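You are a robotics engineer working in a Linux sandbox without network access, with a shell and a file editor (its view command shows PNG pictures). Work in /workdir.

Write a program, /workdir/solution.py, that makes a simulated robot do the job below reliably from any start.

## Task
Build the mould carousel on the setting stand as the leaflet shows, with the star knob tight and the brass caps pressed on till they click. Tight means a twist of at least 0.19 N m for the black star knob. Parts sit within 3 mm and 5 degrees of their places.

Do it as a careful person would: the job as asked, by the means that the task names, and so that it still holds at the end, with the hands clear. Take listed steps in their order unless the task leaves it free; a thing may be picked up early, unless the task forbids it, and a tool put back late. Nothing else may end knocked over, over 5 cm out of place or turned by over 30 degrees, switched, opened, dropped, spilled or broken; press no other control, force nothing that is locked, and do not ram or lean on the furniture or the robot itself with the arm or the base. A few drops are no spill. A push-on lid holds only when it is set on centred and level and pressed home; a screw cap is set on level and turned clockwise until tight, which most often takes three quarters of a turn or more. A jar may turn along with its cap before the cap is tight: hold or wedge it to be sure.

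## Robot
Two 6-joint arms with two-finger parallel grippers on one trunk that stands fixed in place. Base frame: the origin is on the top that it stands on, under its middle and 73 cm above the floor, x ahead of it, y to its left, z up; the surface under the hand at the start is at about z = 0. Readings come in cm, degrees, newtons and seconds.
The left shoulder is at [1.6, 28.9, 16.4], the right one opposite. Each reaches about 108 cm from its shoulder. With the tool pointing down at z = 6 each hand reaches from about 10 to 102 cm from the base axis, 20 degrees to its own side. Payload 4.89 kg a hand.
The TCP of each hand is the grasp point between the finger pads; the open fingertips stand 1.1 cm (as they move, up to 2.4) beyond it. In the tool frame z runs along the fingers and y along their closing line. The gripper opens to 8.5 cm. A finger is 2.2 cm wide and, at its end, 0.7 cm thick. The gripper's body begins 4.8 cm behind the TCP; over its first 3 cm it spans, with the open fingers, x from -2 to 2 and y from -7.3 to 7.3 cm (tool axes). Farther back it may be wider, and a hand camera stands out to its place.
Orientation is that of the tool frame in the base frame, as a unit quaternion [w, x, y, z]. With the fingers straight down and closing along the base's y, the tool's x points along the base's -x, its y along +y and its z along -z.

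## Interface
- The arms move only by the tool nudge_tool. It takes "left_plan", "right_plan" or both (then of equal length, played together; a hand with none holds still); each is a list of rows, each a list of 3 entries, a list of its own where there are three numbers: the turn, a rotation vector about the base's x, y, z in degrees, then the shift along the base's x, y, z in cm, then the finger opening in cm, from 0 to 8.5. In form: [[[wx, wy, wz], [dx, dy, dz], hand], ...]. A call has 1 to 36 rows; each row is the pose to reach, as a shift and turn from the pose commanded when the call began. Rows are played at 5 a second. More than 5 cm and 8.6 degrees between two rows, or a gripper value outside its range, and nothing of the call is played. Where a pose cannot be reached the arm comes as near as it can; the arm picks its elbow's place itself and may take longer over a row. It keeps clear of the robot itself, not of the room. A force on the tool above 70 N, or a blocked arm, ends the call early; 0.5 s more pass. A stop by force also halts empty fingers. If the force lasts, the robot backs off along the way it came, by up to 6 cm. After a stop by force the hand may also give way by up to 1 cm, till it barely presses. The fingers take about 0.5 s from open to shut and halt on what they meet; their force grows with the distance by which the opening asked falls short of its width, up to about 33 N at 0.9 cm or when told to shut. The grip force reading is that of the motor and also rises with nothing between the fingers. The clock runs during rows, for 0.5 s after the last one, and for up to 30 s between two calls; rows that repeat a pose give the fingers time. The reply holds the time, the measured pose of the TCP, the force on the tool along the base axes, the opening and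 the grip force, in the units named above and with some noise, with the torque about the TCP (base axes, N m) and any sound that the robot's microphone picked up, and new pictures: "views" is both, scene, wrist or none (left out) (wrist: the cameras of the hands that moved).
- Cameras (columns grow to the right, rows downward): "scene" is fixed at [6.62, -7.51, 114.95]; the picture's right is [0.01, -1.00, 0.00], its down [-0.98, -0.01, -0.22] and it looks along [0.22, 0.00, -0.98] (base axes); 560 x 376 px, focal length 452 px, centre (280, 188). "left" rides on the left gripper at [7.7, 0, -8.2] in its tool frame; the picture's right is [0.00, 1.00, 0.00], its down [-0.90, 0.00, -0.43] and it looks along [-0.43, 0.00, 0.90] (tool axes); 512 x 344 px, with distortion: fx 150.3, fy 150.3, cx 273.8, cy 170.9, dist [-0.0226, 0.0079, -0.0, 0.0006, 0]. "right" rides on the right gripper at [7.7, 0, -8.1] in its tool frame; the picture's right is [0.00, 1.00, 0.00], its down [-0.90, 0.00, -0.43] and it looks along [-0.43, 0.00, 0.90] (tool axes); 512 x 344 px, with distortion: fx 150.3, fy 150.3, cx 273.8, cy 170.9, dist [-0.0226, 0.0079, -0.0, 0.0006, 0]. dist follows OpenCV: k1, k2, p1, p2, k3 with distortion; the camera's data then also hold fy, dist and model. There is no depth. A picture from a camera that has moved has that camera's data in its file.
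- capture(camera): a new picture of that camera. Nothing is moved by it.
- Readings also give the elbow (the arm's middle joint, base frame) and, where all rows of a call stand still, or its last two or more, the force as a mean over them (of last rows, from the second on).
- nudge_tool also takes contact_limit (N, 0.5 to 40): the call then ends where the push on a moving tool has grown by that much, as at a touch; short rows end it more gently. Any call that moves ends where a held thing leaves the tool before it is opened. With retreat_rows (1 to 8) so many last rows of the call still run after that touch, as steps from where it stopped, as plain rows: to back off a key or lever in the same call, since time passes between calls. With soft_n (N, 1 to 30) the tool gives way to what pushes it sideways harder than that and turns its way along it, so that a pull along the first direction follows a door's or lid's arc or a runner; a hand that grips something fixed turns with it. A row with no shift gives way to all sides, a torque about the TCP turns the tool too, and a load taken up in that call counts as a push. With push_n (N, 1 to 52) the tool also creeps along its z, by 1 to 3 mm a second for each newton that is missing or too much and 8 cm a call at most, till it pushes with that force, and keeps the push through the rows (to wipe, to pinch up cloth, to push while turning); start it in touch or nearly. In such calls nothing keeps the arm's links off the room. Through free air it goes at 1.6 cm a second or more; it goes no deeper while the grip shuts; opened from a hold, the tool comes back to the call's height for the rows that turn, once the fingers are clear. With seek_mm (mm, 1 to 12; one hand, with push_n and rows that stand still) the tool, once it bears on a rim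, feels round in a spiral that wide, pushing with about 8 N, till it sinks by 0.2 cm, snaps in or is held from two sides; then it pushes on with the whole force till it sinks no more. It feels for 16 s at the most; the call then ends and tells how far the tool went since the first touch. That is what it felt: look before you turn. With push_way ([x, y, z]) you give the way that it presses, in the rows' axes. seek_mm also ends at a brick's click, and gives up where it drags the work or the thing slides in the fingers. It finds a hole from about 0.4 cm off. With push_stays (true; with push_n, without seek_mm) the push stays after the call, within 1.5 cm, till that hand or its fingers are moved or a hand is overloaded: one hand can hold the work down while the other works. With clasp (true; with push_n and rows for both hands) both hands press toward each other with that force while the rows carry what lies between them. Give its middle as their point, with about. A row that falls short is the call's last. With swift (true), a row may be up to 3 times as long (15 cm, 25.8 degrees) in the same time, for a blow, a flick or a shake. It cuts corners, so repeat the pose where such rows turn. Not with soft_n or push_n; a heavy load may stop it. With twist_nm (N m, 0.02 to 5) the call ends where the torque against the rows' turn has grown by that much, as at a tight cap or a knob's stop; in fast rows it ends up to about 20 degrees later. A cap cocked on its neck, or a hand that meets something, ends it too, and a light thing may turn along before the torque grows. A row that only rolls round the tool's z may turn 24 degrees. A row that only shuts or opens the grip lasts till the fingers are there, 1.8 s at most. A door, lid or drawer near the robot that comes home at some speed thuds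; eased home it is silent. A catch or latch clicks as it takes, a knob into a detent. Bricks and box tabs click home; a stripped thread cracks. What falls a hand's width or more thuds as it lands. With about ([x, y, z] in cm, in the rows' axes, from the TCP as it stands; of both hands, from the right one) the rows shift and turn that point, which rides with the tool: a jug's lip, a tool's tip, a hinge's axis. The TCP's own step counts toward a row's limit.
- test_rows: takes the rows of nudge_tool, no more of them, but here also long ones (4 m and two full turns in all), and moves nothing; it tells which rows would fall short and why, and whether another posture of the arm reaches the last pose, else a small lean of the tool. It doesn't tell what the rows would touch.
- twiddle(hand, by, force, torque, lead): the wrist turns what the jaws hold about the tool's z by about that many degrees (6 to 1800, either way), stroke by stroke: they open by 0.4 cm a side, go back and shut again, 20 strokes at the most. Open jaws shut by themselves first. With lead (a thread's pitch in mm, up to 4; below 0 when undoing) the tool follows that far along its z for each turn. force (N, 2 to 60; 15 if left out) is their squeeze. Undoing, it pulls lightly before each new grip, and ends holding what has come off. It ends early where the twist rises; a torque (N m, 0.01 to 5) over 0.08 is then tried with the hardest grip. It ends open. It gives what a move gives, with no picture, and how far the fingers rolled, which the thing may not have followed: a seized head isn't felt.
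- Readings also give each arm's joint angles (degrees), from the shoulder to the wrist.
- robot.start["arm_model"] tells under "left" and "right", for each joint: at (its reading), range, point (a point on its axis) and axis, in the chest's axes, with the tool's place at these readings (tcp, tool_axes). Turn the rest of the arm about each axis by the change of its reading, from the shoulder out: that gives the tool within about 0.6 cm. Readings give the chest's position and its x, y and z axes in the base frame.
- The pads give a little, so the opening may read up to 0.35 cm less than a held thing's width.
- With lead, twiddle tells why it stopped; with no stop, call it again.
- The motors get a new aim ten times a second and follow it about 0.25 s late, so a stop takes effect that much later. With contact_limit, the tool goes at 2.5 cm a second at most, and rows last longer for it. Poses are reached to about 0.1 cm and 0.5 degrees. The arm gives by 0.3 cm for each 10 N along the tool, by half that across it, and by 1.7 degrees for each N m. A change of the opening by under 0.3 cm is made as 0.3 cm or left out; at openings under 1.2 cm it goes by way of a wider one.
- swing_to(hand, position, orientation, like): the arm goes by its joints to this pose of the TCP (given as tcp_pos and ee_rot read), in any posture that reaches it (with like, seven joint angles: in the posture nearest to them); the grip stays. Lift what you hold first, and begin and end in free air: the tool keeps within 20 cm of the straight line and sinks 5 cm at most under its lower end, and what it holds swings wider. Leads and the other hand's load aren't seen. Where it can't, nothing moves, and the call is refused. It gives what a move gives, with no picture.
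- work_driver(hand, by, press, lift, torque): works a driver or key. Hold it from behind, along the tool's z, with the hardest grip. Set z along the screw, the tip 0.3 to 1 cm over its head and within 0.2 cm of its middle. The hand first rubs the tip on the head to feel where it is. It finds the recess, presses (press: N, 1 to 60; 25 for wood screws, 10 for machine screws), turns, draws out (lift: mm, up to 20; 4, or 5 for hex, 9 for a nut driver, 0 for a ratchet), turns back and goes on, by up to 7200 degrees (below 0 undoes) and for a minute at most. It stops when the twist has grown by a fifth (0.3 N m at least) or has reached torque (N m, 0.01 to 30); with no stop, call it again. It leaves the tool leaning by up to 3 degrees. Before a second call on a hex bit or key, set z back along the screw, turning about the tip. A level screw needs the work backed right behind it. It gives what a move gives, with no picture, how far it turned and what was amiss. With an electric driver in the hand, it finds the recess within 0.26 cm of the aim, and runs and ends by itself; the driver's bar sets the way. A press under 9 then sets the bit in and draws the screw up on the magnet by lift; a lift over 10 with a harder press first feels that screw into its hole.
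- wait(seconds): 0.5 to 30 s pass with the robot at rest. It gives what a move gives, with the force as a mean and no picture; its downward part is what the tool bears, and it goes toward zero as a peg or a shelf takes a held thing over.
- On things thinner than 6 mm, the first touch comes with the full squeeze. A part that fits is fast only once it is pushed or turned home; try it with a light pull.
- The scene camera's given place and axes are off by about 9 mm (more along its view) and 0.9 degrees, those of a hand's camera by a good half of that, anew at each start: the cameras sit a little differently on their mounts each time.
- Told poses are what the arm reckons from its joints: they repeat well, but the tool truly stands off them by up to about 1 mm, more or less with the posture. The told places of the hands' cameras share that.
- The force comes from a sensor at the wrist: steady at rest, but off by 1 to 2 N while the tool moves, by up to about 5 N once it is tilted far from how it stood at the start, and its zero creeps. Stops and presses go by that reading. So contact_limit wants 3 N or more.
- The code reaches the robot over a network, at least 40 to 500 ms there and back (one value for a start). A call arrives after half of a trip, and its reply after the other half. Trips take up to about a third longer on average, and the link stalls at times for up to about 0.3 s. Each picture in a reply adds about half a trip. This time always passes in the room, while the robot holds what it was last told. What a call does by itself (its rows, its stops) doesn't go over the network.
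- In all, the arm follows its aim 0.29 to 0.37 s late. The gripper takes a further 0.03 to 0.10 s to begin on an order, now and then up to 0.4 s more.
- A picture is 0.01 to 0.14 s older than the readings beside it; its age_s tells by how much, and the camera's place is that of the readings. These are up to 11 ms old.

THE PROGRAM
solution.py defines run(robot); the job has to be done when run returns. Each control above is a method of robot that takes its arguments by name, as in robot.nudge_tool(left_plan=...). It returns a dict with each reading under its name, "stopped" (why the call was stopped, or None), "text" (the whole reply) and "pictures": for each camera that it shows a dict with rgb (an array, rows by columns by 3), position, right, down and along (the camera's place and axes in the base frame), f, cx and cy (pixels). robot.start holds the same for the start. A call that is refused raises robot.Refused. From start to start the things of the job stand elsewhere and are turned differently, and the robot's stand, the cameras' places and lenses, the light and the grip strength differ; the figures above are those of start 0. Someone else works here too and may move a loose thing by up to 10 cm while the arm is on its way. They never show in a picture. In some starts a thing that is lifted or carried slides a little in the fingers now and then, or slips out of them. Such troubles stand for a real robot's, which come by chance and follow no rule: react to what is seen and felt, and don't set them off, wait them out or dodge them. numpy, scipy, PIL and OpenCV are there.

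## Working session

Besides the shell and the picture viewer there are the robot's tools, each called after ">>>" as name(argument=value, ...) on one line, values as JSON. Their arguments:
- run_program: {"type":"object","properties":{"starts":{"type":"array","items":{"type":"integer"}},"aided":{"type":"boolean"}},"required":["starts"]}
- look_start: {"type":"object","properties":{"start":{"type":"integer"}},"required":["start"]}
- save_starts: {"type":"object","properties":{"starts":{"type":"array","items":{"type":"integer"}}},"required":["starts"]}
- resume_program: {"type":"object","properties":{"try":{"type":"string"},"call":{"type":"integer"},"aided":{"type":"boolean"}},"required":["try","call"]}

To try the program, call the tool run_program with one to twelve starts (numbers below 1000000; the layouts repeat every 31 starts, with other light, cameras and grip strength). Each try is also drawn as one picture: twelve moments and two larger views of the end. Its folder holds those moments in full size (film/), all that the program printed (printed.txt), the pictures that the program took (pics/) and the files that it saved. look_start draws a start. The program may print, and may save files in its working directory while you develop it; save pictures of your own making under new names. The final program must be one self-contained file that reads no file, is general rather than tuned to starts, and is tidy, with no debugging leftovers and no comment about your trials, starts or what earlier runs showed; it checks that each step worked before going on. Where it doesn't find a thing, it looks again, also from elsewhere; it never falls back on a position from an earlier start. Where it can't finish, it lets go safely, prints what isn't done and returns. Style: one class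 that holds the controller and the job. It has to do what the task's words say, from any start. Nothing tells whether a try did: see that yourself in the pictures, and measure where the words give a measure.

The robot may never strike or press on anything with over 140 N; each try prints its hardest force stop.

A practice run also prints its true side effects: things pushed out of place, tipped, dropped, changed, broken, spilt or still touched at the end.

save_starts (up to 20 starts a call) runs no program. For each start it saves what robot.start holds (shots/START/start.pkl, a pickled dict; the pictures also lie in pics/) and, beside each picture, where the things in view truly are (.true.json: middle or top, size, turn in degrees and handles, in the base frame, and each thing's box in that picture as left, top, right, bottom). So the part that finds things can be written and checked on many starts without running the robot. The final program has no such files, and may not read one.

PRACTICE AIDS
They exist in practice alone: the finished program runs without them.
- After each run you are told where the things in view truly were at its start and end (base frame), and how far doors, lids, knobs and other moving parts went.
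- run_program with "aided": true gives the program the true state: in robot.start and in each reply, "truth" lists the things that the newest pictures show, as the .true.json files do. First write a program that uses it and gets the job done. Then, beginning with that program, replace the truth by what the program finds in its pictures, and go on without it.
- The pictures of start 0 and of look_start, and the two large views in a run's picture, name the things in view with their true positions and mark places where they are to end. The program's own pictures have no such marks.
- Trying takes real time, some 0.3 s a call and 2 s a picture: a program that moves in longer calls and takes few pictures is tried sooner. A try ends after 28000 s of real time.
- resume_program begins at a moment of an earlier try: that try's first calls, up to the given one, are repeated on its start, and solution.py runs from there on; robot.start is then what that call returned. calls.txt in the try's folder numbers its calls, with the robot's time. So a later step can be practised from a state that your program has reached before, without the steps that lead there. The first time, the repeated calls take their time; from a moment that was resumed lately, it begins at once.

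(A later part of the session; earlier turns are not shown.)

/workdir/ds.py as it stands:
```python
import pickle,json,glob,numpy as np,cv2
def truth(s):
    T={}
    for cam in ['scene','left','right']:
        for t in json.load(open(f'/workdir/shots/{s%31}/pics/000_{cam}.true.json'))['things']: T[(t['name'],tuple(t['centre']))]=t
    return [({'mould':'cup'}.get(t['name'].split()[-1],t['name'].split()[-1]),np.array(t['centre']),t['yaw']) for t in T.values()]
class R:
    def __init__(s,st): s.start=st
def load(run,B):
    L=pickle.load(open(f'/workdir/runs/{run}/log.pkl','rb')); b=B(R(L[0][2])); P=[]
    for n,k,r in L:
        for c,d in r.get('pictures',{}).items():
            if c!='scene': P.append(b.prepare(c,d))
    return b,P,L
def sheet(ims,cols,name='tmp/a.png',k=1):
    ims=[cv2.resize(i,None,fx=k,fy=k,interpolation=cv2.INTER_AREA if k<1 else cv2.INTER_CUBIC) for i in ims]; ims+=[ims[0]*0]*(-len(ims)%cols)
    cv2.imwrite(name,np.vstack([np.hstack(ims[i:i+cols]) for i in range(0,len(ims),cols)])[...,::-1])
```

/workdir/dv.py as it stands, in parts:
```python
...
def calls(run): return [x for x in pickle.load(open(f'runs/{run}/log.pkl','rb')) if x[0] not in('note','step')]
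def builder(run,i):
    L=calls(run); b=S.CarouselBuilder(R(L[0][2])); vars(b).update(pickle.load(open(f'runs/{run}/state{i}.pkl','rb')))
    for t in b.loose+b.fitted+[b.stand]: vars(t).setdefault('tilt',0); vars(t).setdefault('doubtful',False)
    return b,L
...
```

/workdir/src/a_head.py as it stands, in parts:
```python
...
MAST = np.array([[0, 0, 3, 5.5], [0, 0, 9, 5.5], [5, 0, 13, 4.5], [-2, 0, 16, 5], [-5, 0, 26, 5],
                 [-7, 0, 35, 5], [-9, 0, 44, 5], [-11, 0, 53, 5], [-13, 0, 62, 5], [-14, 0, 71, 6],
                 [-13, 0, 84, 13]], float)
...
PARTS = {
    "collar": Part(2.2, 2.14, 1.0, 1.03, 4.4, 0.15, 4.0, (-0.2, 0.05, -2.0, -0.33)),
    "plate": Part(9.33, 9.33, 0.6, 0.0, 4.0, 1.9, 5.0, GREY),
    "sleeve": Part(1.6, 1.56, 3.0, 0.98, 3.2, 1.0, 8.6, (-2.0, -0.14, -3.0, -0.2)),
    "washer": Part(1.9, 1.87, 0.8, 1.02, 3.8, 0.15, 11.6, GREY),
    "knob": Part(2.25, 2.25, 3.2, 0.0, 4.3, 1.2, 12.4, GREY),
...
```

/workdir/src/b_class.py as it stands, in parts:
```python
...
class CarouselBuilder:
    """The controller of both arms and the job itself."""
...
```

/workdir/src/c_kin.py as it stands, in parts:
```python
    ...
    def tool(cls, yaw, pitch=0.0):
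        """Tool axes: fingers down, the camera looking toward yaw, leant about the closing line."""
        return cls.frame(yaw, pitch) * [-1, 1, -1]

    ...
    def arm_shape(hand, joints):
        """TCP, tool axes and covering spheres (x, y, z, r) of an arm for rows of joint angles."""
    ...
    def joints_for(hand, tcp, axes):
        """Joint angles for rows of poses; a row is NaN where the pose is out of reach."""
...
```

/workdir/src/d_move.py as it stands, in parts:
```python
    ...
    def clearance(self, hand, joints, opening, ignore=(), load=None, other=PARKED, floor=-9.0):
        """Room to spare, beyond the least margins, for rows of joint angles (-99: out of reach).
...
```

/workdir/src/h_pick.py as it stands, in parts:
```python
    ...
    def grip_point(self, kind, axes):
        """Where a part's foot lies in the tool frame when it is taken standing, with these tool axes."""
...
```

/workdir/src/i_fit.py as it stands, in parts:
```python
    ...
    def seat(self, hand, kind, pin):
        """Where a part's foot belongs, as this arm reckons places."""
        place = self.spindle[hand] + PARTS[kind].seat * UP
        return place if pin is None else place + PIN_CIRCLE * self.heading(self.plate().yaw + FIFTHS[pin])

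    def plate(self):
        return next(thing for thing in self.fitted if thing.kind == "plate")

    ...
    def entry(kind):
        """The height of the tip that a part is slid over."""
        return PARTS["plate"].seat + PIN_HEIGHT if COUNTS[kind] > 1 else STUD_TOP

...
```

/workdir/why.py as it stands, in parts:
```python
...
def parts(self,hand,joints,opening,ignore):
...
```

```bash
cd /workdir && cat src/i_fit.py dev1.py dev5.py dev_tail.py
```

```text
    # ------------------------------------------------------------------ fitting

    def seat(self, hand, kind, pin):
        """Where a part's foot belongs, as this arm reckons places."""
        place = self.spindle[hand] + PARTS[kind].seat * UP
        return place if pin is None else place + PIN_CIRCLE * self.heading(self.plate().yaw + FIFTHS[pin])

    def plate(self):
        return next(thing for thing in self.fitted if thing.kind == "plate")

    def best_seating(self, hand, kind, pin, offset, own_axes):
        """Cost, TCP and tool axes of the best way to hold a part as low on its seat as the palm allows."""
        yaws = self.stand.index + 36 + FIFTHS if kind == "plate" else np.arange(0, 360, 7.5)
        axes = self.turn(yaws[:, None] * UP) @ own_axes.T
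        tcp = self.seat(hand, kind, pin) - axes @ offset
        if pin is None:
            tcp[:, 2] = np.maximum(tcp[:, 2], STUD_TOP + 0.4 - PALM)
        above = self.entry(kind) + HOVER - PARTS[kind].seat
        under = [thing for thing in self.fitted if kind == "cap" and thing.kind == "cup" and thing.pin == pin]
        cost = self.rate(hand, tcp, axes, PARTS[kind].width + 1.2, np.linspace(0.4 * UP, above * UP, 4), under)
        return cost.min(), tcp[cost.argmin()], axes[cost.argmin()]

    @staticmethod
    def entry(kind):
        """The height of the tip that a part is slid over."""
        return PARTS["plate"].seat + PIN_HEIGHT if COUNTS[kind] > 1 else STUD_TOP

    def fetch(self, kind, pin):
        """Takes a part from straight above, by a hand that can fit it; moves or rights it first if need be."""
        upright = self.tool(0.0)
        fitters = {hand: self.best_seating(hand, kind, pin, self.grip_point(kind, upright), upright.T)[0]
                   for hand in HANDS}
        if np.isinf(min(fitters.values())):
            raise Setback(f"neither hand has room to fit the {kind}")
        for _ in range(7):
            self.settle_doubts()
            ways = []
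            for thing in self.loose:
                for hand in HANDS if thing.kind == kind and thing.votes > 0 and not thing.doubtful else ():
                    extra = 0.5 * self.parked(hand)
                    direct = np.inf if thing.tilt else self.best_grip(hand, thing, False).cost + fitters[hand]
                    ways.append((direct + extra, hand, thing, False))
                    if direct > 7:
                        ways.append((self.best_grip(hand, thing, True).cost + 8 + extra, hand, thing, True))
            if not ways:
                raise Setback(f"no loose {kind} is to be seen")
            cost, hand, thing, leaning = min(ways, key=lambda way: way[0])
            if np.isinf(cost):
                self.make_room(thing)
                continue
            self.take(hand, thing, leaning)
            if not leaning:
                return
            self.set_aside(min(fitters, key=fitters.get))
        raise Setback(f"the {kind} could not be taken from above")

    def make_room(self, thing):
        """Looks closer at what hems a part in; pushes the part out if it still cannot be taken."""
        for picture in () if self.overhung(thing) else self.circle(self.looker(thing.place), thing.place, STUD_TOP + 6):
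            self.carve(picture)
            self.notice(picture, [thing.kind])
        if any(thing is other for other in self.loose) and all(
                np.isinf(self.best_grip(hand, thing, True).cost) for hand in HANDS):
            self.shove(thing)

    def carry(self, pin):
        """Carries the held part over its seat, with the hand turned as suits the seat."""
        hand, kind = self.held.hand, self.held.thing.kind
        cost, _, axes = self.best_seating(hand, kind, pin, self.held.offset, self.held.axes)
        if np.isinf(cost):
            raise Setback(f"no room to fit the {kind}")
        self.held.seating, self.clicked = axes, False
        self.hover(pin)

    def hover(self, pin):
        hand, kind, axes = self.held.hand, self.held.thing.kind, self.held.seating
        over = self.seat(hand, kind, pin) * [1, 1, 0] + (self.entry(kind) + HOVER) * UP
        self.travel(hand, over - axes @ self.held.offset, axes)
        self.twist_zero = self.slide(hand, (0, 0, 0), rest=2)[hand + "_torque"][2]

    def fasten(self, pin):
        """Makes the held part fast on its seat, if it is of such a kind, and lets go of it."""
        hand, kind = self.held.hand, self.held.thing.kind
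        if kind == "knob":
            self.screw_knob()
        if kind == "cap":
            self.press_cap()
        thing = self.let_go(self.entry(kind) + HOVER - self.foot()[2])
        thing.place, thing.pin = self.seat(hand, kind, pin), pin
        self.fitted.append(thing)
        self.note("seen", kind, self.take_picture(hand).camera)

    def aim(self, pin):
        """Looks how far the held part has slid down in the fingers, and where its seat is: the plate has play."""
        hand, kind = self.held.hand, self.held.thing.kind
        if not self.gripping(hand, kind):
            raise Setback(f"the {kind} has left the fingers")
        picture, part, axes = self.take_picture(hand), PARTS[kind], self.pose(hand)[1]
        aside = self.held.aside * axes[:, 1]
        place = self.foot() + aside
        found = self.fit([picture], kind, place - 0.5 * UP, axes @ self.held.axes, [[0, 0, 0.8, 0, 0, 0]])[0]
        self.note("slip", kind, (place - found)[2], self.held.offset.copy(), self.held.aside)
        if (place - found)[2] > 0.12:
            self.held.offset += axes.T @ (found - place)
        if pin is None:
            return self.seat(hand, kind, pin)
        rim = found + (part.foot + 0.15) * self.heading(np.arange(0, 360, 20.0))
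        picture.clear &= ~self.covered(picture, np.vstack([rim, rim + part.height * UP]))
        place, yaw = self.fit_resting([picture], "carousel", self.seat(hand, "plate", None), self.plate().yaw, 0.25, 4.5)
        self.note("aim", place - self.spindle[hand], (yaw - self.plate().yaw + 180) % 360 - 180)
        return np.append((place + PIN_CIRCLE * self.heading(yaw + FIFTHS[pin]) - aside)[:2], part.seat)

    def slide_on(self, pin):
        """Lowers the held part over its pin or the spindle as far as it goes, feeling for the way if need be."""
        hand, kind, axes = self.held.hand, self.held.thing.kind, self.held.seating
        for width in (4, 7):
            seat = self.aim(pin)
            lowest = max(seat[2], self.entry(kind) + 0.4 - PALM - self.held.offset[2])
            home = {"knob": STUD_TOP + 0.15, "cap": seat[2] + 0.4}.get(kind, lowest + 0.2)
            self.go(hand, seat * [1, 1, 0] + (self.entry(kind) + 0.8) * UP - axes @ self.held.offset, axes, 0.04)
            self.lower(hand, self.foot()[2] - max(lowest - 0.1, home - 0.35))
            self.note("down", self.foot() - seat)
            for _ in range(2):
                if self.foot()[2] > home or kind == "knob":
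                    self.push(hand, 9, seek_mm=width)
                    self.note("seek", self.foot() - seat)
                if kind == "plate" and home < self.foot()[2] < INDEX_TOP + 0.3:
                    self.feel_for_index(home)
                if not self.gripping(hand, kind):
                    raise Setback(f"the {kind} has left the fingers")
                if self.foot()[2] < home:
                    return
                if self.foot()[2] > self.entry(kind) - 0.3:
                    break
            self.slide(hand, (self.entry(kind) + HOVER - self.foot()[2]) * UP, step=1.0, contact_limit=20)
        raise Setback(f"the {kind} does not slide on")

    def feel_for_index(self, home):
        """Turns the plate to and fro on the red pin till one of its holes drops over it."""
        for turn in (4, -8, 13, -18):
            rows = [(share * turn * UP, (0, 0, 0)) for share in np.linspace(0, 1, 2 * abs(turn) + 1)[1:]]
            self.play(self.held.hand, rows, push_n=5, twist_nm=0.15)
            self.note("index", self.foot())
            if self.foot()[2] < INDEX_TOP - 0.7:
                self.push(self.held.hand, 7)
            if self.foot()[2] < home:
                return

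    def free_roll(self, hand, way):
        """How far the wrist can roll this way (1 is anticlockwise), in whole sixths of a turn."""
        tcp, axes = self.pose(hand)
        rolled = self.turn(way * np.arange(15, 241, 15.0)[:, None] * UP) @ axes
        joints = self.joints_for(hand, np.tile(tcp, (len(rolled), 1)), rolled)
        free = (self.clearance(hand, joints, PARTS["knob"].width + 1.4) > 0) & (np.abs(joints[:, 5]) < 2.6)
        return 60 * (np.logical_and.accumulate(free).sum() // 4)

    def screw_knob(self):
        """Runs the knob down its thread stroke by stroke, then tightens it in small steps."""
        hand, width = self.held.hand, PARTS["knob"].width
        start, turned = self.foot()[2], 0
        while True:
            if turned > 360 * 12:
                raise Setback("the knob does not come tight")
            stroke = self.free_roll(hand, -1)
            if stroke:
                rows = [(-angle * UP, (0, 0, 0)) for angle in np.arange(7.5, stroke + 1, 7.5)]
                before = self.pose(hand)[1]
                if self.play(hand, rows, push_n=5, twist_nm=0.11)["stopped"]:
                    if self.tighten_knob():
                        self.note("tight", turned, start, self.foot())
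                        return
                    stroke = -self.turn_between(before, self.pose(hand)[1])[2] % 360
                turned += stroke
                self.note("stroke", turned, self.foot(), self.readings[hand + "_torque"][2])
            if not self.gripping(hand, "knob"):
                raise Setback("the knob has left the fingers")
            foot = max(min(start, STUD_TOP) - THREAD_PITCH * turned / 360, PARTS["knob"].seat)
            self.set_fingers(hand, width + 1.4)
            back = self.free_roll(hand, 1)
            axes = self.tool(self.yaw_of(self.pose(hand)[1]) + back)
            if back:
                self.play(hand, [(angle * UP, (0, 0, 0)) for angle in np.arange(20, back + 1, 20.0)])
            self.held.offset = self.grip_point("knob", axes)
            self.go(hand, self.spindle[hand] + foot * UP - axes @ self.held.offset, axes, 0.05)
            self.set_fingers(hand, width - 1.3)

    def tighten_knob(self):
        """Turns on in small steps while the knob resists; tells whether the twist was reached."""
        hand = self.held.hand
        for _ in range(10):
            twist = self.slide(hand, (0, 0, 0), rest=3)[hand + "_torque"][2] - self.twist_zero
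            self.note("twist", twist)
            if twist > KNOB_TWIST:
                return True
            self.slide(hand, (0, 0, 0), -3 * UP)
        return False

    def press_cap(self):
        """Presses the held cap till it clicks, or till it withstands a light pull."""
        for force in (24, 34):
            self.push(self.held.hand, force)
            self.note("press", self.foot(), self.clicked)
            if self.clicked:
                return
        if not self.holds_fast():
            raise Setback("the cap does not click")

    def holds_fast(self):
        """Tries the held part with a light pull, which takes it off its seat if it is loose."""
        hand, rise = self.held.hand, self.entry(self.held.thing.kind) + HOVER - self.foot()[2]
        self.slide(hand, 0.1 * UP, rest=2)
        return rise > 1 and bool(self.slide(hand, rise * UP, step=0.2, contact_limit=6)["stopped"])

    def clear_stand(self):
        """Moves away the parts that the plate would overhang."""
        for _ in range(12):
            self.settle_doubts()
            near = [thing for thing in self.loose if thing.kind != "plate" and thing.votes > 0 and not thing.doubtful
                    and np.linalg.norm(thing.place - self.stand.place) < CLEAR_RADIUS]
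            ways = [(self.best_grip(hand, thing, True).cost + 1.5 * self.parked(hand), hand, thing)
                    for thing in near for hand in HANDS]
            if not ways:
                return
            cost, hand, thing = min(ways, key=lambda way: way[0])
            if np.isinf(cost):
                self.make_room(thing)
                continue
            self.take(hand, thing, True)
            self.set_aside(min(HANDS, key=lambda one: np.linalg.norm(self.stand.place - SHOULDER * MIRROR[one])
                               - 10 * (one == hand)))

    # ------------------------------------------------------------------ the job

    def find_on_seat(self, pin):
        """Tells whether the part that left the fingers has slid onto its seat, and if so takes hold of it again."""
        hand, kind, axes = self.held.hand, self.held.thing.kind, self.held.seating
        part, seat = PARTS[kind], self.seat(hand, kind, pin)
        self.held.offset = self.grip_point(kind, axes)
        self.hover(pin)
        if kind == "collar":
            picture = self.take_picture(hand)
            face = self.project(picture, self.face(SimpleNamespace(kind=kind, place=seat, yaw=0.0, tilt=0)))
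            return self.sample(self.coloured(picture, kind), face).mean() > 0.7
        if not self.lower(hand, self.foot()[2] - seat[2] - {"knob": 0.6}.get(kind, 0.1)):
            self.set_fingers(hand, part.width - 1.3)
            if self.gripping(hand, kind):
                return True
            self.set_fingers(hand, part.width + 1.2)
        self.slide(hand, (self.entry(kind) + HOVER - self.foot()[2]) * UP, step=2.0)
        return False

    def recover(self, kind, pin):
        """After a setback: puts down what is held or looks for what is lost; tells whether it is on its seat."""
        if self.trying is not None:
            self.failed_poses.append(self.trying)
            self.trying = None
        if self.held is not None:
            hand, kind, self.last_seen = self.held.hand, self.held.thing.kind, self.foot()
            near_seat = self.held.seating is not None and np.linalg.norm(
                (self.foot() - self.seat(hand, kind, pin))[:2]) < 6
            if self.gripping(hand, kind):
                if near_seat and self.holds_fast():
                    return True
                self.set_aside(hand)
                return False
            self.set_fingers(hand, PARTS[kind].width + 1.2)
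            if near_seat and self.find_on_seat(pin):
                return True
            self.held = None
        if self.missing(kind) > 0:
            self.search(kind, self.stand.place if self.last_seen is None else self.last_seen)
        return False

    def step(self, kind, pin):
        """Fits one part, trying anew after each setback."""
        setback = None
        for _ in range(7):
            try:
                if not (setback and self.recover(kind, pin)):
                    if kind == "plate":
                        self.clear_stand()
                    self.fetch(kind, pin)
                    self.carry(pin)
                    self.slide_on(pin)
                self.fasten(pin)
                return
            except Setback as error:
                self.note("SETBACK", str(error))
                setback = error
        raise setback

    def note(self, *a):
        self.robot.log.append(('note', a, {}))

STEPS = [(k, None) for k in ("collar", "plate", "sleeve", "washer", "knob")] + [(k, p) for k in ("ring", "cup", "cap") for p in range(5)]
def run(robot):
    import pickle, traceback
    robot = _Log(robot); b = CarouselBuilder(robot); first = 0
    def keep(i):
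        pickle.dump({k: v for k, v in vars(b).items() if k not in ('robot', 'readings')}, open(f'state{i}.pkl', 'wb'))
        robot.log.append(('step', (i, STEPS[min(i, 19)], sum(n not in ('note', 'step', 'start') for n, _, _ in robot.log)), {}))
    try:
        if RESUME: vars(b).update(pickle.load(open(f'/workdir/runs/{RESUME[0]}/state{RESUME[1]}.pkl', 'rb'))); first = RESUME[1]
        else: b.survey()
        for i in range(first, LAST):
            keep(i); b.step(*STEPS[i])
        keep(LAST)
    except Exception: print(traceback.format_exc()[-600:])
    finally: robot.save()
RESUME = None
LAST = 20

    def note(self, *a):
        self.robot.log.append(('note', a, {}))

STEPS = [(k, None) for k in ("collar", "plate", "sleeve", "washer", "knob")] + [(k, p) for k in ("ring", "cup", "cap") for p in range(5)]
class Staged(CarouselBuilder):
    # practice only: lets go of a part on its way to the seat, to exercise the recovery
    armed = False; due = False
    def hover(self, pin):
        self.armed, self.due = self.due, False
        super().hover(pin)
    def play(self, hand, rows, **o):
        if not (self.armed and self.held and self.held.hand == hand): return super().play(hand, rows, **o)
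        self.armed = False
        k = int(self.rng.uniform(LO, HI) * len(rows)); w = self.opening[hand]
        plan = [[list(map(float, t)), list(map(float, s)), w + 2.8 * (i >= k - 1)] for i, (t, s) in enumerate(rows[:k + 2])]
        self.readings = self.robot.nudge_tool(**{hand + '_plan': plan}, views='none')
        self.readings = self.robot.nudge_tool(**{hand + '_plan': [[[0, 0, 0], [0, 0, 0], w]] * 2}, views='none')
        self.note('STAGED', self.held.thing.kind, self.foot() - self.stand.place)
        raise Setback('staged drop')
def run(robot):
    import pickle, traceback
    robot = _Log(robot); b = Staged(robot); first = 0
    def keep(i):
        pickle.dump({k: v for k, v in vars(b).items() if k not in ('robot', 'readings')}, open(f'state{i}.pkl', 'wb'))
        robot.log.append(('step', (i, STEPS[min(i, 19)], sum(n not in ('note', 'step', 'start') for n, _, _ in robot.log)), {}))
    try:
        if RESUME: vars(b).update(pickle.load(open(f'/workdir/runs/{RESUME[0]}/state{RESUME[1]}.pkl', 'rb'))); first = RESUME[1]
        else: b.survey(); b.rng = np.random.default_rng(int(abs(b.stand.place[0]) * 1e6))
        if not hasattr(b, 'rng'): b.rng = np.random.default_rng(1); b.unseen[:3] = False; b.map_clutter()
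        for i in range(first, LAST):
            keep(i); b.due = i != 1 and b.rng.uniform() < RATE; b.step(*STEPS[i])
        keep(LAST)
    except Exception: print(traceback.format_exc()[-600:])
    finally: robot.save()
RESUME = None
LAST = 20
RATE, LO, HI = 0.0, 0.3, 0.9

class _Log:
    def __init__(s, robot):
        s._r = robot; s.start = robot.start; s.Refused = robot.Refused; s.log = [('start', {}, robot.start)]
    def __getattr__(s, n):
        f = getattr(s._r, n)
        def call(**k):
            r = f(**k); s.log.append((n, k, r)); return r
        return call
    def save(s):
        import pickle; pickle.dump(s.log, open('log.pkl', 'wb'))
```

```bash
cd /workdir && cat t_x.py dv.py why.py sm.py lg.py pv.py ed.py; ls; ls runs 2>/dev/null | tail -15
```

```text
from why import *
def last(L,i):
    while L[i][0]=='capture': i-=1
    return L[i][2]
b,L=builder('021_start16',19); b.readings=last(L,580); print('16',b.stand.place,b.side_wall,b.back_wall,b.leaflet,[(t.kind,t.place,t.votes) for t in b.loose])
t=b.loose[0]; D=b.clutter.data; D=D[np.hypot(*(D-t.place).T[:2])<12]; print(len(D))
for hand in S.HANDS:
  turns,pit=(v.ravel() for v in np.meshgrid(np.arange(0,360,5),np.arange(-45,71,5)))
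  axes=b.tool(turns,pit); tcp=t.place-np.einsum('nij,nj->ni',axes,b.grip_point('cap',axes))
  J=b.joints_for(hand,tcp+.2*S.UP,axes); okk=np.isfinite(J).all(1)
  if not okk.any(): continue
  P=parts(b,hand,J[okk],2.6+1.6,[t]); m=np.min([P[:,0]-.9,P[:,2]-.15,P[:,4]-.15,P[:,6]-3,P[:,7]],0)
  for i in np.argsort(-m)[:4]: print(hand,turns[okk][i],pit[okk][i],P[i])
b,L=builder('021_start23',14); b.readings=last(L,440); print('23',b.stand.place,b.side_wall,b.plate().yaw,[(t.kind,t.place,t.votes) for t in b.loose])
for hand in S.HANDS:
  axes=b.tool(np.arange(0,360,7.5)); tcp=b.seat(hand,'cup',4)-np.einsum('nij,nj->ni',axes,b.grip_point('cup',axes))
  J=b.joints_for(hand,tcp+.4*S.UP,axes); okk=np.isfinite(J).all(1); print(okk.sum(),tcp[0])
  if not okk.any(): continue
  P=parts(b,hand,J[okk],4.1+1.2,[]); m=np.min([P[:,0]-.9,P[:,2]-.15,P[:,4]-.15,P[:,6]-3,P[:,7]],0)
  for i in np.argsort(-m)[:5]: print(hand,np.arange(0,360,7.5)[okk][i],np.degrees(J[okk][i]).round(),P[i])
# helpers: builder with state from a run, pictures by call number
from ds import *
import solution as S
from types import SimpleNamespace as NS
np.set_printoptions(precision=2,suppress=True,linewidth=200)
def calls(run): return [x for x in pickle.load(open(f'runs/{run}/log.pkl','rb')) if x[0] not in('note','step')]
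def builder(run,i):
    L=calls(run); b=S.CarouselBuilder(R(L[0][2])); vars(b).update(pickle.load(open(f'runs/{run}/state{i}.pkl','rb')))
    for t in b.loose+b.fitted+[b.stand]: vars(t).setdefault('tilt',0); vars(t).setdefault('doubtful',False)
    return b,L
def pic(b,L,i):
    j=i
    while L[j][0]=='capture': j-=1
    b.readings=L[j][2]; (c,d),=L[i][2]['pictures'].items(); return b.prepare(c,d)
def crop(b,p,point,s,size=260,gamma=.7,pts=()):
    c=b.project(p,np.array(point,float)); M=np.array([[2*s/size,0,c[0]-s],[0,2*s/size,c[1]-s]])
    im=cv2.warpAffine((255*(p.rgb/255.)**gamma).astype(np.uint8),M,(size,size),flags=cv2.INTER_CUBIC|cv2.WARP_INVERSE_MAP)
    for u in pts: cv2.circle(im,tuple(((u-c+s)*size/2/s).astype(int).tolist()),1,(255,0,255))
    return im
from dv import *
def parts(self,hand,joints,opening,ignore):
    tcp, axes, arm = self.arm_shape(hand, joints)
    def placed(spheres, origin, frame):
        centres = origin[:, None] + np.einsum("nij,kj->nki", frame, spheres[:, :3])
        return np.dstack([centres, np.broadcast_to(spheres[:, 3], centres.shape[:2])])
    def apart(a, b):
        between = np.linalg.norm(a[:, :, None, :3] - b[:, None, :, :3], axis=-1)
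        return (between - a[:, :, None, 3] - b[:, None, :, 3]).min((1, 2))
    shape = self.hand_spheres(opening); gripper=placed(shape,tcp,axes)
    ot,oa,oarm=self.arm_shape(self.other(hand), S.PARKED)
    nb=np.hstack([oarm, placed(self.hand_spheres(8.5), ot, oa), S.MAST[None]])
    moving, front = np.hstack([arm[:, 4:], gripper]), np.hstack([arm[:, 28:], gripper])
    bulky=np.hstack([arm[:,21:],gripper[:,shape[:,3]>1]])
    w=(self.room_distance(moving[..., :3]) - moving[..., 3]); t=(self.things_distance(front[..., :3], ignore) - front[..., 3])
    return np.array([w.min(1),w.argmin(1)+4,t.min(1),t.argmin(1)+28,(bulky[..., 2] - bulky[..., 3]).min(1),(bulky[..., 2] - bulky[..., 3]).argmin(1)+21,apart(moving, nb),apart(np.hstack([arm[:, 38:], gripper + S.HAND_GAPS[:, None] * S.RADIUS]), arm[:, :18] + S.LINK_GAPS[:, None] * S.RADIUS),apart(gripper, arm[:, 21:32])]).T
# compact summary of runs: sm.py RUN...
import pickle,sys,glob,numpy as np
for run in sorted(sum((glob.glob(f'runs/{a}*') for a in sys.argv[1:]),[])):
    try: L=pickle.load(open(run+'/log.pkl','rb'))
    except Exception as e: print(run,e); continue
    c=0; out=[]; last=None; seeks=0; slips=[]; prev=None; line=None
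    def add(s):
        global prev,line
        key=s.split(' ',1)[1]
        if line!=(last and last[0]): out.append(f'\n  step{last and last[0]}:'); line=last and last[0]; prev=None
        out.append('*' if key==prev else ' '+s+';'); prev=key
    for n,k,r in L:
        if n=='step': last=k
        elif n=='note':
            if k[0]=='SETBACK' and k[1]!='staged drop': add(f'#{c} '+('DROP' if 'left the' in k[1] or 'come up' in k[1] else k[1][:70].replace('the ','').replace(' is not where it was seen',' moved').replace(' is to be seen','')))
            if k[0]=='STAGED': add(f'#{c} STAGED {k[1]} r{np.hypot(*k[2][:2]):.0f} z{k[2][2]:.0f}')
            if k[0]=='shove': add(f'#{c} shove {k[2][0]:.0f},{k[2][1]:.0f},{k[2][2]:.0f}') if np.isfinite(k[3]) else 0
            if k[0]=='seek': seeks+=1
            if k[0]=='slip' and k[2]>.25: slips.append(f'{k[1]}#{c}:{k[2]:.1f}')
        elif n!='start':
            c+=1
            if 'leant' in r.get('text',''): add(f"#{c} LEANT")
            if 'out of reach' in r.get('text',''): add(f"#{c} SHORT")
    print(run[5:],'step',last and last[0],'calls',c,'seeks',seeks,'slips',*slips,''.join(out))
    p=open(run+'/printed.txt').read().strip()
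    if p and 'Setback' not in p: print('   PRINT',p[-300:].replace('\n',' / '))
import pickle,sys,numpy as np,re
np.set_printoptions(precision=2,suppress=True,linewidth=200)
L=pickle.load(open(f'runs/{sys.argv[1]}/log.pkl','rb')); mode=sys.argv[2] if len(sys.argv)>2 else 'n'
lo,hi=(map(int,sys.argv[3].split(':')) if len(sys.argv)>3 else (0,9999)); c=0
for n,k,r in L:
    if n not in('note','step','start'): c+=1
    if not lo<=c<=hi: continue
    if n in('note','step'): print(' ',n[0],*[round(float(x),2) if isinstance(x,(float,np.floating)) else x for x in k])
    elif n not in('start','capture'):
        h='left' if 'left_plan' in k or k.get('hand')=='left' else 'right'
        opt={a:v for a,v in k.items() if not a.endswith('plan') and a not in('views','hand')}
        txt=' '.join(l for l in r['text'].split('\n') if not re.match(r'(hardest|left_|right_|time|chest|(left|right) joints allow)',l))
        if mode=='a' or (mode=='o' and (opt or r['stopped'])) or (r['stopped'] and not opt):
            print(c,f"{r['time']:.0f}s",h[0],n[:4],len(k.get(h+'_plan',[])),opt,np.array(r[h+'_tcp_pos']),np.array(r[h+'_ft_force']).round(1),np.array(r[h+'_torque']),r[h+'_gripper_width'],re.sub(r"stopped in row|\(\w+ hand\)|; the commanded.*|by as much as was asked|the \w+ tool went since the first|, or is held from two sides","",txt)[:200])
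# pv.py RUN cols k call call ... : pictures by call number (or 'last N')
from ds import *
import sys
L=[x for x in pickle.load(open(f'runs/{sys.argv[1]}/log.pkl','rb')) if x[0] not in('note','step')]
C=[i for i,x in enumerate(L) if x[0]=='capture']
a=sys.argv[4:]
idx=C[-int(a[1]):] if a[0]=='last' else [i for i in C if int(a[1])<=i<=int(a[2])] if a[0]=='range' else list(map(int,a))
ims=[]
for i in idx:
    im=next(iter(L[i][2]['pictures'].values()))['rgb'][:290].copy(); cv2.putText(im,str(i),(5,18),0,.6,(255,255,0)); ims.append(im)
sheet(ims,int(sys.argv[2]),k=float(sys.argv[3]))
def sub(f,a,b,n=1):
    f='/workdir/src/'+f+'.py' if '/' not in f and '.' not in f else f
    s=open(f).read(); assert s.count(a)>=1,(f,a); assert n==0 or s.count(a)==n,(f,a,s.count(a)); open(f,'w').write(s.replace(a,b))
def swap(f,name,new):
    """replace method `name` (with decorators) by new text"""
    import re
    f='/workdir/src/'+f+'.py'; s=open(f).read()
    m=re.search(r'(    @\w+\n)*    def '+name+r'\(.*?(?=\n\n    (?:@|def |# ---)|\Z)',s,re.S); assert m,name
    end='\n' if m.end()==len(s) else ''
    s=s[:m.start()]+new.strip('\n')+end+s[m.end():] if new else s[:m.start()].rstrip('\n')+end+s[m.end():]
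    open(f,'w').write(s)
__pycache__
ba.py
base.py
dev1.py
dev2.py
dev3.py
dev4.py
dev5.py
dev_tail.py
ds.py
dv.py
e1.py
e2.py
e3.py
ed.py
fake.py
geo.py
kin.py
lg.py
mk.sh
old_solution.py
pics
pv.py
runs
shots
sm.py
solution.py
src
src_v1
src_v2
start0
t_aim.py
t_aim2.py
t_ba.py
t_ba2.py
t_cl.py
t_cl2.py
t_col.py
t_det.py
t_drop.py
t_feas.py
t_hv.py
t_knob.py
t_lean.py
t_ov.py
t_pl.py
t_r13.py
t_r13b.py
t_reg.py
t_room.py
t_self.py
t_self2.py
t_self3.py
t_shape.py
t_why.py
t_world.py
t_x.py
tmp
why.py
x1.py
016_start7
016_start8
016_start9
017_start0
018_start13
019_start44
020_start10
021_start14
021_start15
021_start16
021_start18
021_start19
021_start21
021_start22
021_start23
```

```bash
cd /workdir && cat > t_x.py <<'E'
from why import *
def last(L,i):
    while L[i][0]=='capture': i-=1
    return L[i][2]
b,L=builder('021_start23',14); b.readings=last(L,440); print('23',b.stand.place,b.side_wall,b.back_wall,b.plate().yaw,[(t.kind,t.place,t.votes) for t in b.loose])
print([(t.kind,t.pin,t.place) for t in b.fitted])
for hand in S.HANDS:
  axes=b.tool(np.arange(0,360,7.5)); tcp=b.seat(hand,'cup',4)-np.einsum('nij,nj->ni',axes,b.grip_point('cup',axes))
  above=b.entry('cup')+S.HOVER-S.PARTS['cup'].seat
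  for s in np.linspace(.4,above,4):
    J=b.joints_for(hand,tcp+s*S.UP,axes); okk=np.isfinite(J).all(1); print(hand,s,okk.sum())
    if not okk.any(): continue
    C=b.clearance(hand,J[okk],4.1+1.2)
    P=parts(b,hand,J[okk],4.1+1.2,[])
    for i in np.argsort(-C)[:3]: print('  ',np.arange(0,360,7.5)[okk][i],np.degrees(J[okk][i]).round(),round(C[i],2),P[i])
E
python3 t_x.py; python3 lg.py 021_start23 n 425:470
```

```text
23 [ 35.66 -41.06   0.  ] -93.75 74.0 -71.65690335698802 [('cap', array([ 47.54, -61.39,   0.  ]), 23), ('cap', array([ 14.27, -50.97,   0.  ]), 15), ('cap', array([ 43.7 , -81.53,   0.  ]), 10), ('cap', array([ 61.5 , -65.18,   0.  ]), 9), ('cup', array([ 26.05, -57.82,   0.  ]), 19), ('cap', array([ 32.08, -66.8 ,   0.  ]), 35)]
[('collar', None, array([ 35.73, -41.02,   4.  ])), ('plate', None, array([ 35.73, -41.02,   5.  ])), ('sleeve', None, array([ 35.73, -41.02,   8.6 ])), ('washer', None, array([ 35.73, -41.02,  11.6 ])), ('knob', None, array([ 35.73, -41.02,  12.4 ])), ('ring', 0, array([ 37.8 , -47.28,   5.6 ])), ('ring', 1, array([ 42.33, -40.98,   5.6 ])), ('ring', 2, array([ 37.73, -34.73,   5.6 ])), ('ring', 3, array([ 30.36, -37.17,   5.6 ])), ('ring', 4, array([ 30.41, -44.93,   5.6 ])), ('cup', 0, array([ 37.8 , -47.28,   6.5 ])), ('cup', 1, array([ 42.33, -40.98,   6.5 ])), ('cup', 2, array([ 37.73, -34.73,   6.5 ])), ('cup', 3, array([ 30.36, -37.17,   6.5 ]))]
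left 0.4 0
left 2.933333333333333 0
left 5.466666666666667 0
left 8.0 0
right 0.4 46
   37.5 [-40. -37. 149. 112.  90. -77.] 1.98 [21.74 65.    2.13 74.   13.3  47.    5.15  4.15 10.05]
   217.5 [-40. -37. 149. 112.  90. 103.] 1.8 [21.15 85.    1.95 85.   13.3  47.    5.15  4.15 13.08]
   30.0 [-40. -37. 149. 112.  90. -70.] 1.79 [21.97 65.    1.94 56.   13.3  47.    5.15  4.41  9.82]
right 2.933333333333333 46
   0.0 [-40. -39. 146. 107.  90. -40.] 1.1 [24.45 65.    1.52 57.   15.83 47.    4.1   6.32  9.66]
   7.5 [-40. -39. 146. 107.  90. -47.] 1.1 [24.12 65.    2.01 57.   15.83 47.    4.1   6.23  9.52]
   15.0 [-40. -39. 146. 107.  90. -55.] 1.1 [23.8  65.    2.29 68.   15.83 47.    4.1   5.69  9.51]
right 5.466666666666667 46
   0.0 [-40. -41. 143. 102.  90. -40.] 0.25 [25.72 65.    2.   47.   18.36 47.    3.25  7.11  9.66]
   7.5 [-40. -41. 143. 102.  90. -47.] 0.25 [25.38 65.    2.38 47.   18.36 47.    3.25  6.63  9.52]
   15.0 [-40. -41. 143. 102.  90. -55.] 0.25 [25.07 65.    2.78 47.   18.36 47.    3.25  6.23  9.51]
right 8.0 46
   0.0 [-40. -42. 139.  97.  90. -40.] -0.26 [26.99 65.    2.53 47.   20.9  47.    2.74  7.72  9.66]
   7.5 [-40. -42. 139.  97.  90. -47.] -0.26 [26.65 65.    2.85 47.   20.9  47.    2.74  7.26  9.52]
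   15.0 [-40. -42. 139.  97.  90. -55.] -0.26 [26.33 65.    3.2  47.   20.9  47.    2.74  6.87  9.51]
  n slip cup -0.05 [0.1  0.   4.51] 0.01
  n aim [-0.   -0.02  5.  ] 0.09
  n down [ 0.    0.05 -0.  ]
  n seen cup right
  s 14 ('cup', 4) 442
  n SETBACK neither hand has room to fit the cup
  n SETBACK neither hand has room to fit the cup
  n SETBACK neither hand has room to fit the cup
  n SETBACK neither hand has room to fit the cup
  n SETBACK neither hand has room to fit the cup
  n SETBACK neither hand has room to fit the cup
  n SETBACK neither hand has room to fit the cup
```

```bash
cd /workdir; cat t_self3.py t_feas.py; ls runs | head -60 | tr '\n' ' '
```

```text
from dv import *
import glob,re
B=S.CarouselBuilder
def own(hand,J,op):
    tcp,axes,arm=B.arm_shape(hand,J); sh=B.hand_spheres(op)
    g=np.dstack([tcp[:,None]+np.einsum('nij,kj->nki',axes,sh[:,:3]),np.broadcast_to(sh[:,3]+S.HAND_GAPS,(len(tcp),len(sh)))])
    a=np.hstack([arm[:,38:],g]); c=arm[:,:18]+S.LINK_GAPS[:,None]*S.RADIUS
    D=np.linalg.norm(a[:,:,None,:3]-c[:,None,:,:3],axis=-1)-a[:,:,None,3]-c[:,None,:,3]
    return D.min((1,2)),[np.unravel_index(d.argmin(),d.shape) for d in D]
allok=[]
for run in sorted(glob.glob('runs/016*')):
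    L=calls(run[5:]); seen=0
    for i,(n,k,r) in enumerate(L):
        if n!='nudge_tool': continue
        h='left' if 'left_plan' in k else 'right'
        J=np.radians(np.delete(r[h+'_joint angles'],2)); d,w=own(h,J,r[h+'_gripper_width'])
        if 'would meet' in r['text'] or 'out of reach' in r['text']:
            seen+=1
            if seen<4: print(run[9:],i,h,d.round(2),tuple(map(int,w[0])),r[h+'_gripper_width'],np.degrees(J).round(),re.search(r'\(row \d+: ([^;]*)',r['text'])[1])
        else: allok.append((d[0],run[9:],i,tuple(map(int,w[0])),r[h+'_gripper_width']))
allok.sort()
for x in allok[:60:3]: print(x)
import pickle,json,collections
from kin import *
rooms=pickle.load(open('tmp/rooms.pkl','rb'))
for s in (0,6,20):
    d=pickle.load(open(f'shots/{s}/start.pkl','rb'))
    for h in SIDE:
        q=np.radians(np.delete(d[h+'_joint angles'],2)); tcp,R,_,_=frames(h,q)
        print(s,h,(tcp[0]-d[h+'_tcp_pos']).round(2),np.degrees(ik(h,d[h+'_tcp_pos'],tool(0))-q).round(2))
L=pickle.load(open('runs/003_start0/log.pkl','rb'))
for n,k,r in L[2:40:6]:
    if 'left_tcp_pos' in r:
        q=np.radians(np.delete(r['left_joint angles'],2)); w=r['left_ee_rot']; R=Rot.from_quat(w[1:]+w[:1]).as_matrix()
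        print((frames('left',q)[0][0]-r['left_tcp_pos']).round(2),np.degrees(ik('left',r['left_tcp_pos'],R)-q).round(2))
def grip(w):
    tip=1.1+np.sqrt(5.75**2-(3.7-(8.5-w)/2)**2)-4.4
    P=[(7.7,0,-9,2.8),(4,0,-12,2.5),(0,0,-7.5,3.9)]
    for s in(1,-1):
        for x in(-.7,.7):
            for h in(.4,1.2,2): P.append((x,s*(w/2+.4),tip-h,.45))
        P+=[(0,s*(w/2+.7),tip-3.2,1.3),(0,s*(w/2+1.8),tip-5.1,1.7),(0,s*5.3,-7,2)]
    return np.array(P)
out=collections.Counter()
for s in range(31):
    wall=-(54.5 if s in(8,16) else rooms[s][2])
    T={}
    for cam in ['scene','left','right']:
        for t in json.load(open(f'shots/{s}/pics/000_{cam}.true.json'))['things']: T[(t['name'],tuple(t['centre']))]=t
    T=list(T.values())
    for t in T:
        if 'plate' in t['name']: continue
        res={}
        for h in SIDE:
            o='left' if h=='right' else 'right'
            _,_,op,orad=frames(o,np.radians([0,-15,45,30,90,0]))
            for pitch in (0,15,30,45):
                best=-9
                for sg in ((1,-1) if pitch else (1,)):
                    yaws=np.arange(-180,180,15); R=np.array([tool(y,sg*pitch) for y in yaws])
                    g=grip(t['size'][0]+1.2)
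                    ok=np.full(len(yaws),9.)
                    for dz in (0,8):
                        p=np.array(t['centre'][:2]+[.9+dz])-R[:,:,2]*1.7
                        q=ik(h,p,R); good=((q>LIM[:,0])&(q<LIM[:,1])).all(1)
                        q=np.nan_to_num(q); tcp,RR,pts,rad=frames(h,q)
                        G=tcp[:,None]+np.einsum('nij,kj->nki',RR,g[:,:3])
                        A=np.concatenate([pts,G],1); r=np.concatenate([rad,g[:,3]])
                        c=np.minimum((A[...,1]-wall-r).min(1),(74-A[...,0]-r).min(1))
                        c=np.minimum(c,(np.linalg.norm(A[:,:,None]-op[0],axis=-1)-r[:,None]-orad).min((1,2))-1)
                        own=np.concatenate([pts[:,:12],np.broadcast_to([6,42*SIDE[h],2.],(len(q),1,3))],1); orr=np.r_[rad[:12],7.6]
                        c=np.minimum(c,(np.linalg.norm(A[:,32:,None]-own[:,None],axis=-1)-r[32:,None]-orr).min((1,2))-1)
                        yl=wall+52
                        dl=np.sqrt(np.maximum(0,abs(A[...,1]-yl)-22)**2+np.maximum(0,np.maximum(A[...,2]-26.5,(51-A[...,0])*.866+A[...,2]*.5))**2)-r
                        c=np.minimum(c,dl.min(1))
                        for u in T:
                            if u is t or 'plate' in u['name']: continue
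                            dd=np.hypot(np.maximum(0,np.linalg.norm(A[...,:2]-u['centre'][:2],axis=-1)-u['size'][0]/2),np.maximum(0,A[...,2]-u['size'][2]))-r
                            c=np.minimum(c,dd.min(1)+1)
                        c[~good]=-9; ok=np.minimum(ok,c)
                    best=max(best,ok.max())
                if best>1.2: res[h]=pitch; break
        m=min(res.values()) if res else None
        out[(res.get('left'),res.get('right'))]+=1
        if m is None or m>=30: print(s,round(wall),t['name'],t['centre'],res)
print(out)
003_start0 004_start0 005_start13 005_start17 005_start2 005_start20 006_start0 007_start0 008_start0 009_start0 010_start0 010_start13 010_start17 010_start20 011_start17 012_start13 013_start17 014_start17 015_start17 016_start1 016_start10 016_start11 016_start12 016_start3 016_start4 016_start44 016_start5 016_start6 016_start7 016_start8 016_start9 017_start0 018_start13 019_start44 020_start10 021_start14 021_start15 021_start16 021_start18 021_start19 021_start21 021_start22 021_start23 
```

```bash
cd /workdir && grep -l test_rows *.py; cat > tmp/q.py <<'E'
from dv import *
import glob
n=0
for run in sorted(glob.glob('runs/0*')):
    try: L=calls(run[5:])
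    except Exception: continue
    for nme,k,r in L:
        if nme=='test_rows' and n<4: n+=1; print(run,str(k)[:200],r['text'][:700],[x for x in r.keys()][:8])
E
PYTHONPATH=. python3 tmp/q.py; cat > tmp/q.py <<'E'
from why import *
import glob,re
ok=[]
for run in sorted(glob.glob('runs/01[6-9]*')+glob.glob('runs/02*')):
    L=calls(run[5:]); b=S.CarouselBuilder(R(L[0][2]))
    for i,(n,k,r) in enumerate(L):
        if n!='nudge_tool': continue
        h='left' if 'left_plan' in k else 'right'
        J=np.radians(np.delete(r[h+'_joint angles'],2)); tcp,ax,arm=b.arm_shape(h,J)
        D=np.linalg.norm(arm[0,4:,None,:3]-S.MAST[None,:,:3],axis=-1)-arm[0,4:,None,3]-S.MAST[None,:,3]
        w=np.unravel_index(D.argmin(),D.shape)
        ok.append((round(D.min(),2),run[5:],i,h,int(w[0])+4,int(w[1]),'out of reach' in r['text'],np.degrees(J).round().tolist()))
ok.sort()
for x in ok[:40:2]: print(x)
E
PYTHONPATH=. python3 tmp/q.py
```

```text
dev4.py
e1.pyTraceback (most recent call last):
  File "/workdir/tmp/q.py", line 1, in <module>
    from dv import *
  File "/workdir/dv.py", line 2, in <module>
    from ds import *
  File "/workdir/ds.py", line 1, in <module>
    import pickle,json,glob,numpy as np,cv2
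ModuleNotFoundError: No module named 'cv2'
Traceback (most recent call last):
  File "/workdir/tmp/q.py", line 1, in <module>
    from why import *
  File "/workdir/why.py", line 1, in <module>
    from dv import *
  File "/workdir/dv.py", line 2, in <module>
    from ds import *
  File "/workdir/ds.py", line 1, in <module>
    import pickle,json,glob,numpy as np,cv2
ModuleNotFoundError: No module named 'cv2'
```

```bash
cd /workdir && echo $PYTHONPATH; cat dev4.py; cp tmp/q.py t_q.py; python3 t_q.py
```

```text
    def note(self, *a):
        pass
def run(robot):
    import pickle
    b = CarouselBuilder(robot); rng = np.random.default_rng(1); out = []
    b.back_wall, b.side_wall = 200, -200
    hand = 'right'
    b.follow('left', np.array([b.joints('left'), PARKED]))
    start = b.joints(hand); p0, A0 = b.pose(hand)
    def own(J):
        tcp, axes, arm = b.arm_shape(hand, J); sh = b.hand_spheres(8.5)
        g = np.dstack([tcp[:, None] + np.einsum('nij,kj->nki', axes, sh[:, :3]), np.broadcast_to(sh[:, 3], (len(J), len(sh)))])
        F = np.hstack([arm[:, 38:], g]); O = np.hstack([arm[:, :18], np.broadcast_to(MAST, (len(J), len(MAST), 4))])
        ap = lambda a, c: (np.linalg.norm(a[:, :, None, :3] - c[:, None, :, :3], axis=-1) - a[:, :, None, 3] - c[:, None, :, 3]).min((1, 2))
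        return np.minimum(np.minimum(ap(F, O), ap(g, arm[:, 21:32])), ap(arm[:, 18:38], O[:, 18:]))
    n = 0
    while n < 700:
        r = rng.uniform(9, 34); a = rng.uniform(-130, 130)
        tcp = SHOULDER * [1, 1, 0] + r * b.heading(a) + rng.uniform(2, 14) * UP
        if n % 5 == 0: tcp = rng.uniform(6, 16) * b.heading(rng.uniform(-90, 90)) + rng.uniform(2, 14) * UP
        axes = b.tool(rng.uniform(0, 360), rng.choice([0, 0, rng.uniform(-45, 70)]))
        J = b.joints_for(hand, tcp, axes)
        if not np.isfinite(J).all() or not -1.5 < own(J)[0] < 1.5: continue
        mid = b.joints_for(hand, tcp + 14 * b.heading(a if n % 5 else np.degrees(np.arctan2(tcp[1], tcp[0]))) + 3 * UP, axes)
        if not np.isfinite(mid).all() or abs(mid[0, 5] - J[0, 5]) > 2: continue
        W = np.vstack([np.linspace(start, mid[0], 9)[1:], np.linspace(mid[0], J[0], 29)[1:]])
        if own(W[:9]).min() < 5.5: continue
        T, A, _ = b.arm_shape(hand, W)
        rows = [[b.turn_between(A0, x).tolist(), (t - p0).tolist(), 8.5] for t, x in zip(T, A)]
        try: res = robot.test_rows(right_plan=rows)['text']
        except robot.Refused as e: res = 'REFUSED ' + str(e)
        out.append((W, res)); n += 1
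    pickle.dump(out, open('probe.pkl', 'wb'))Traceback (most recent call last):
  File "/workdir/t_q.py", line 5, in <module>
    L=calls(run[5:]); b=S.CarouselBuilder(R(L[0][2]))
  File "/workdir/dv.py", line 6, in calls
    def calls(run): return [x for x in pickle.load(open(f'runs/{run}/log.pkl','rb')) if x[0] not in('note','step')]
                                                   ~~~~^^^^^^^^^^^^^^^^^^^^^^^^^^^^
FileNotFoundError: [Errno 2] No such file or directory: 'runs/017_start0/log.pkl'
```

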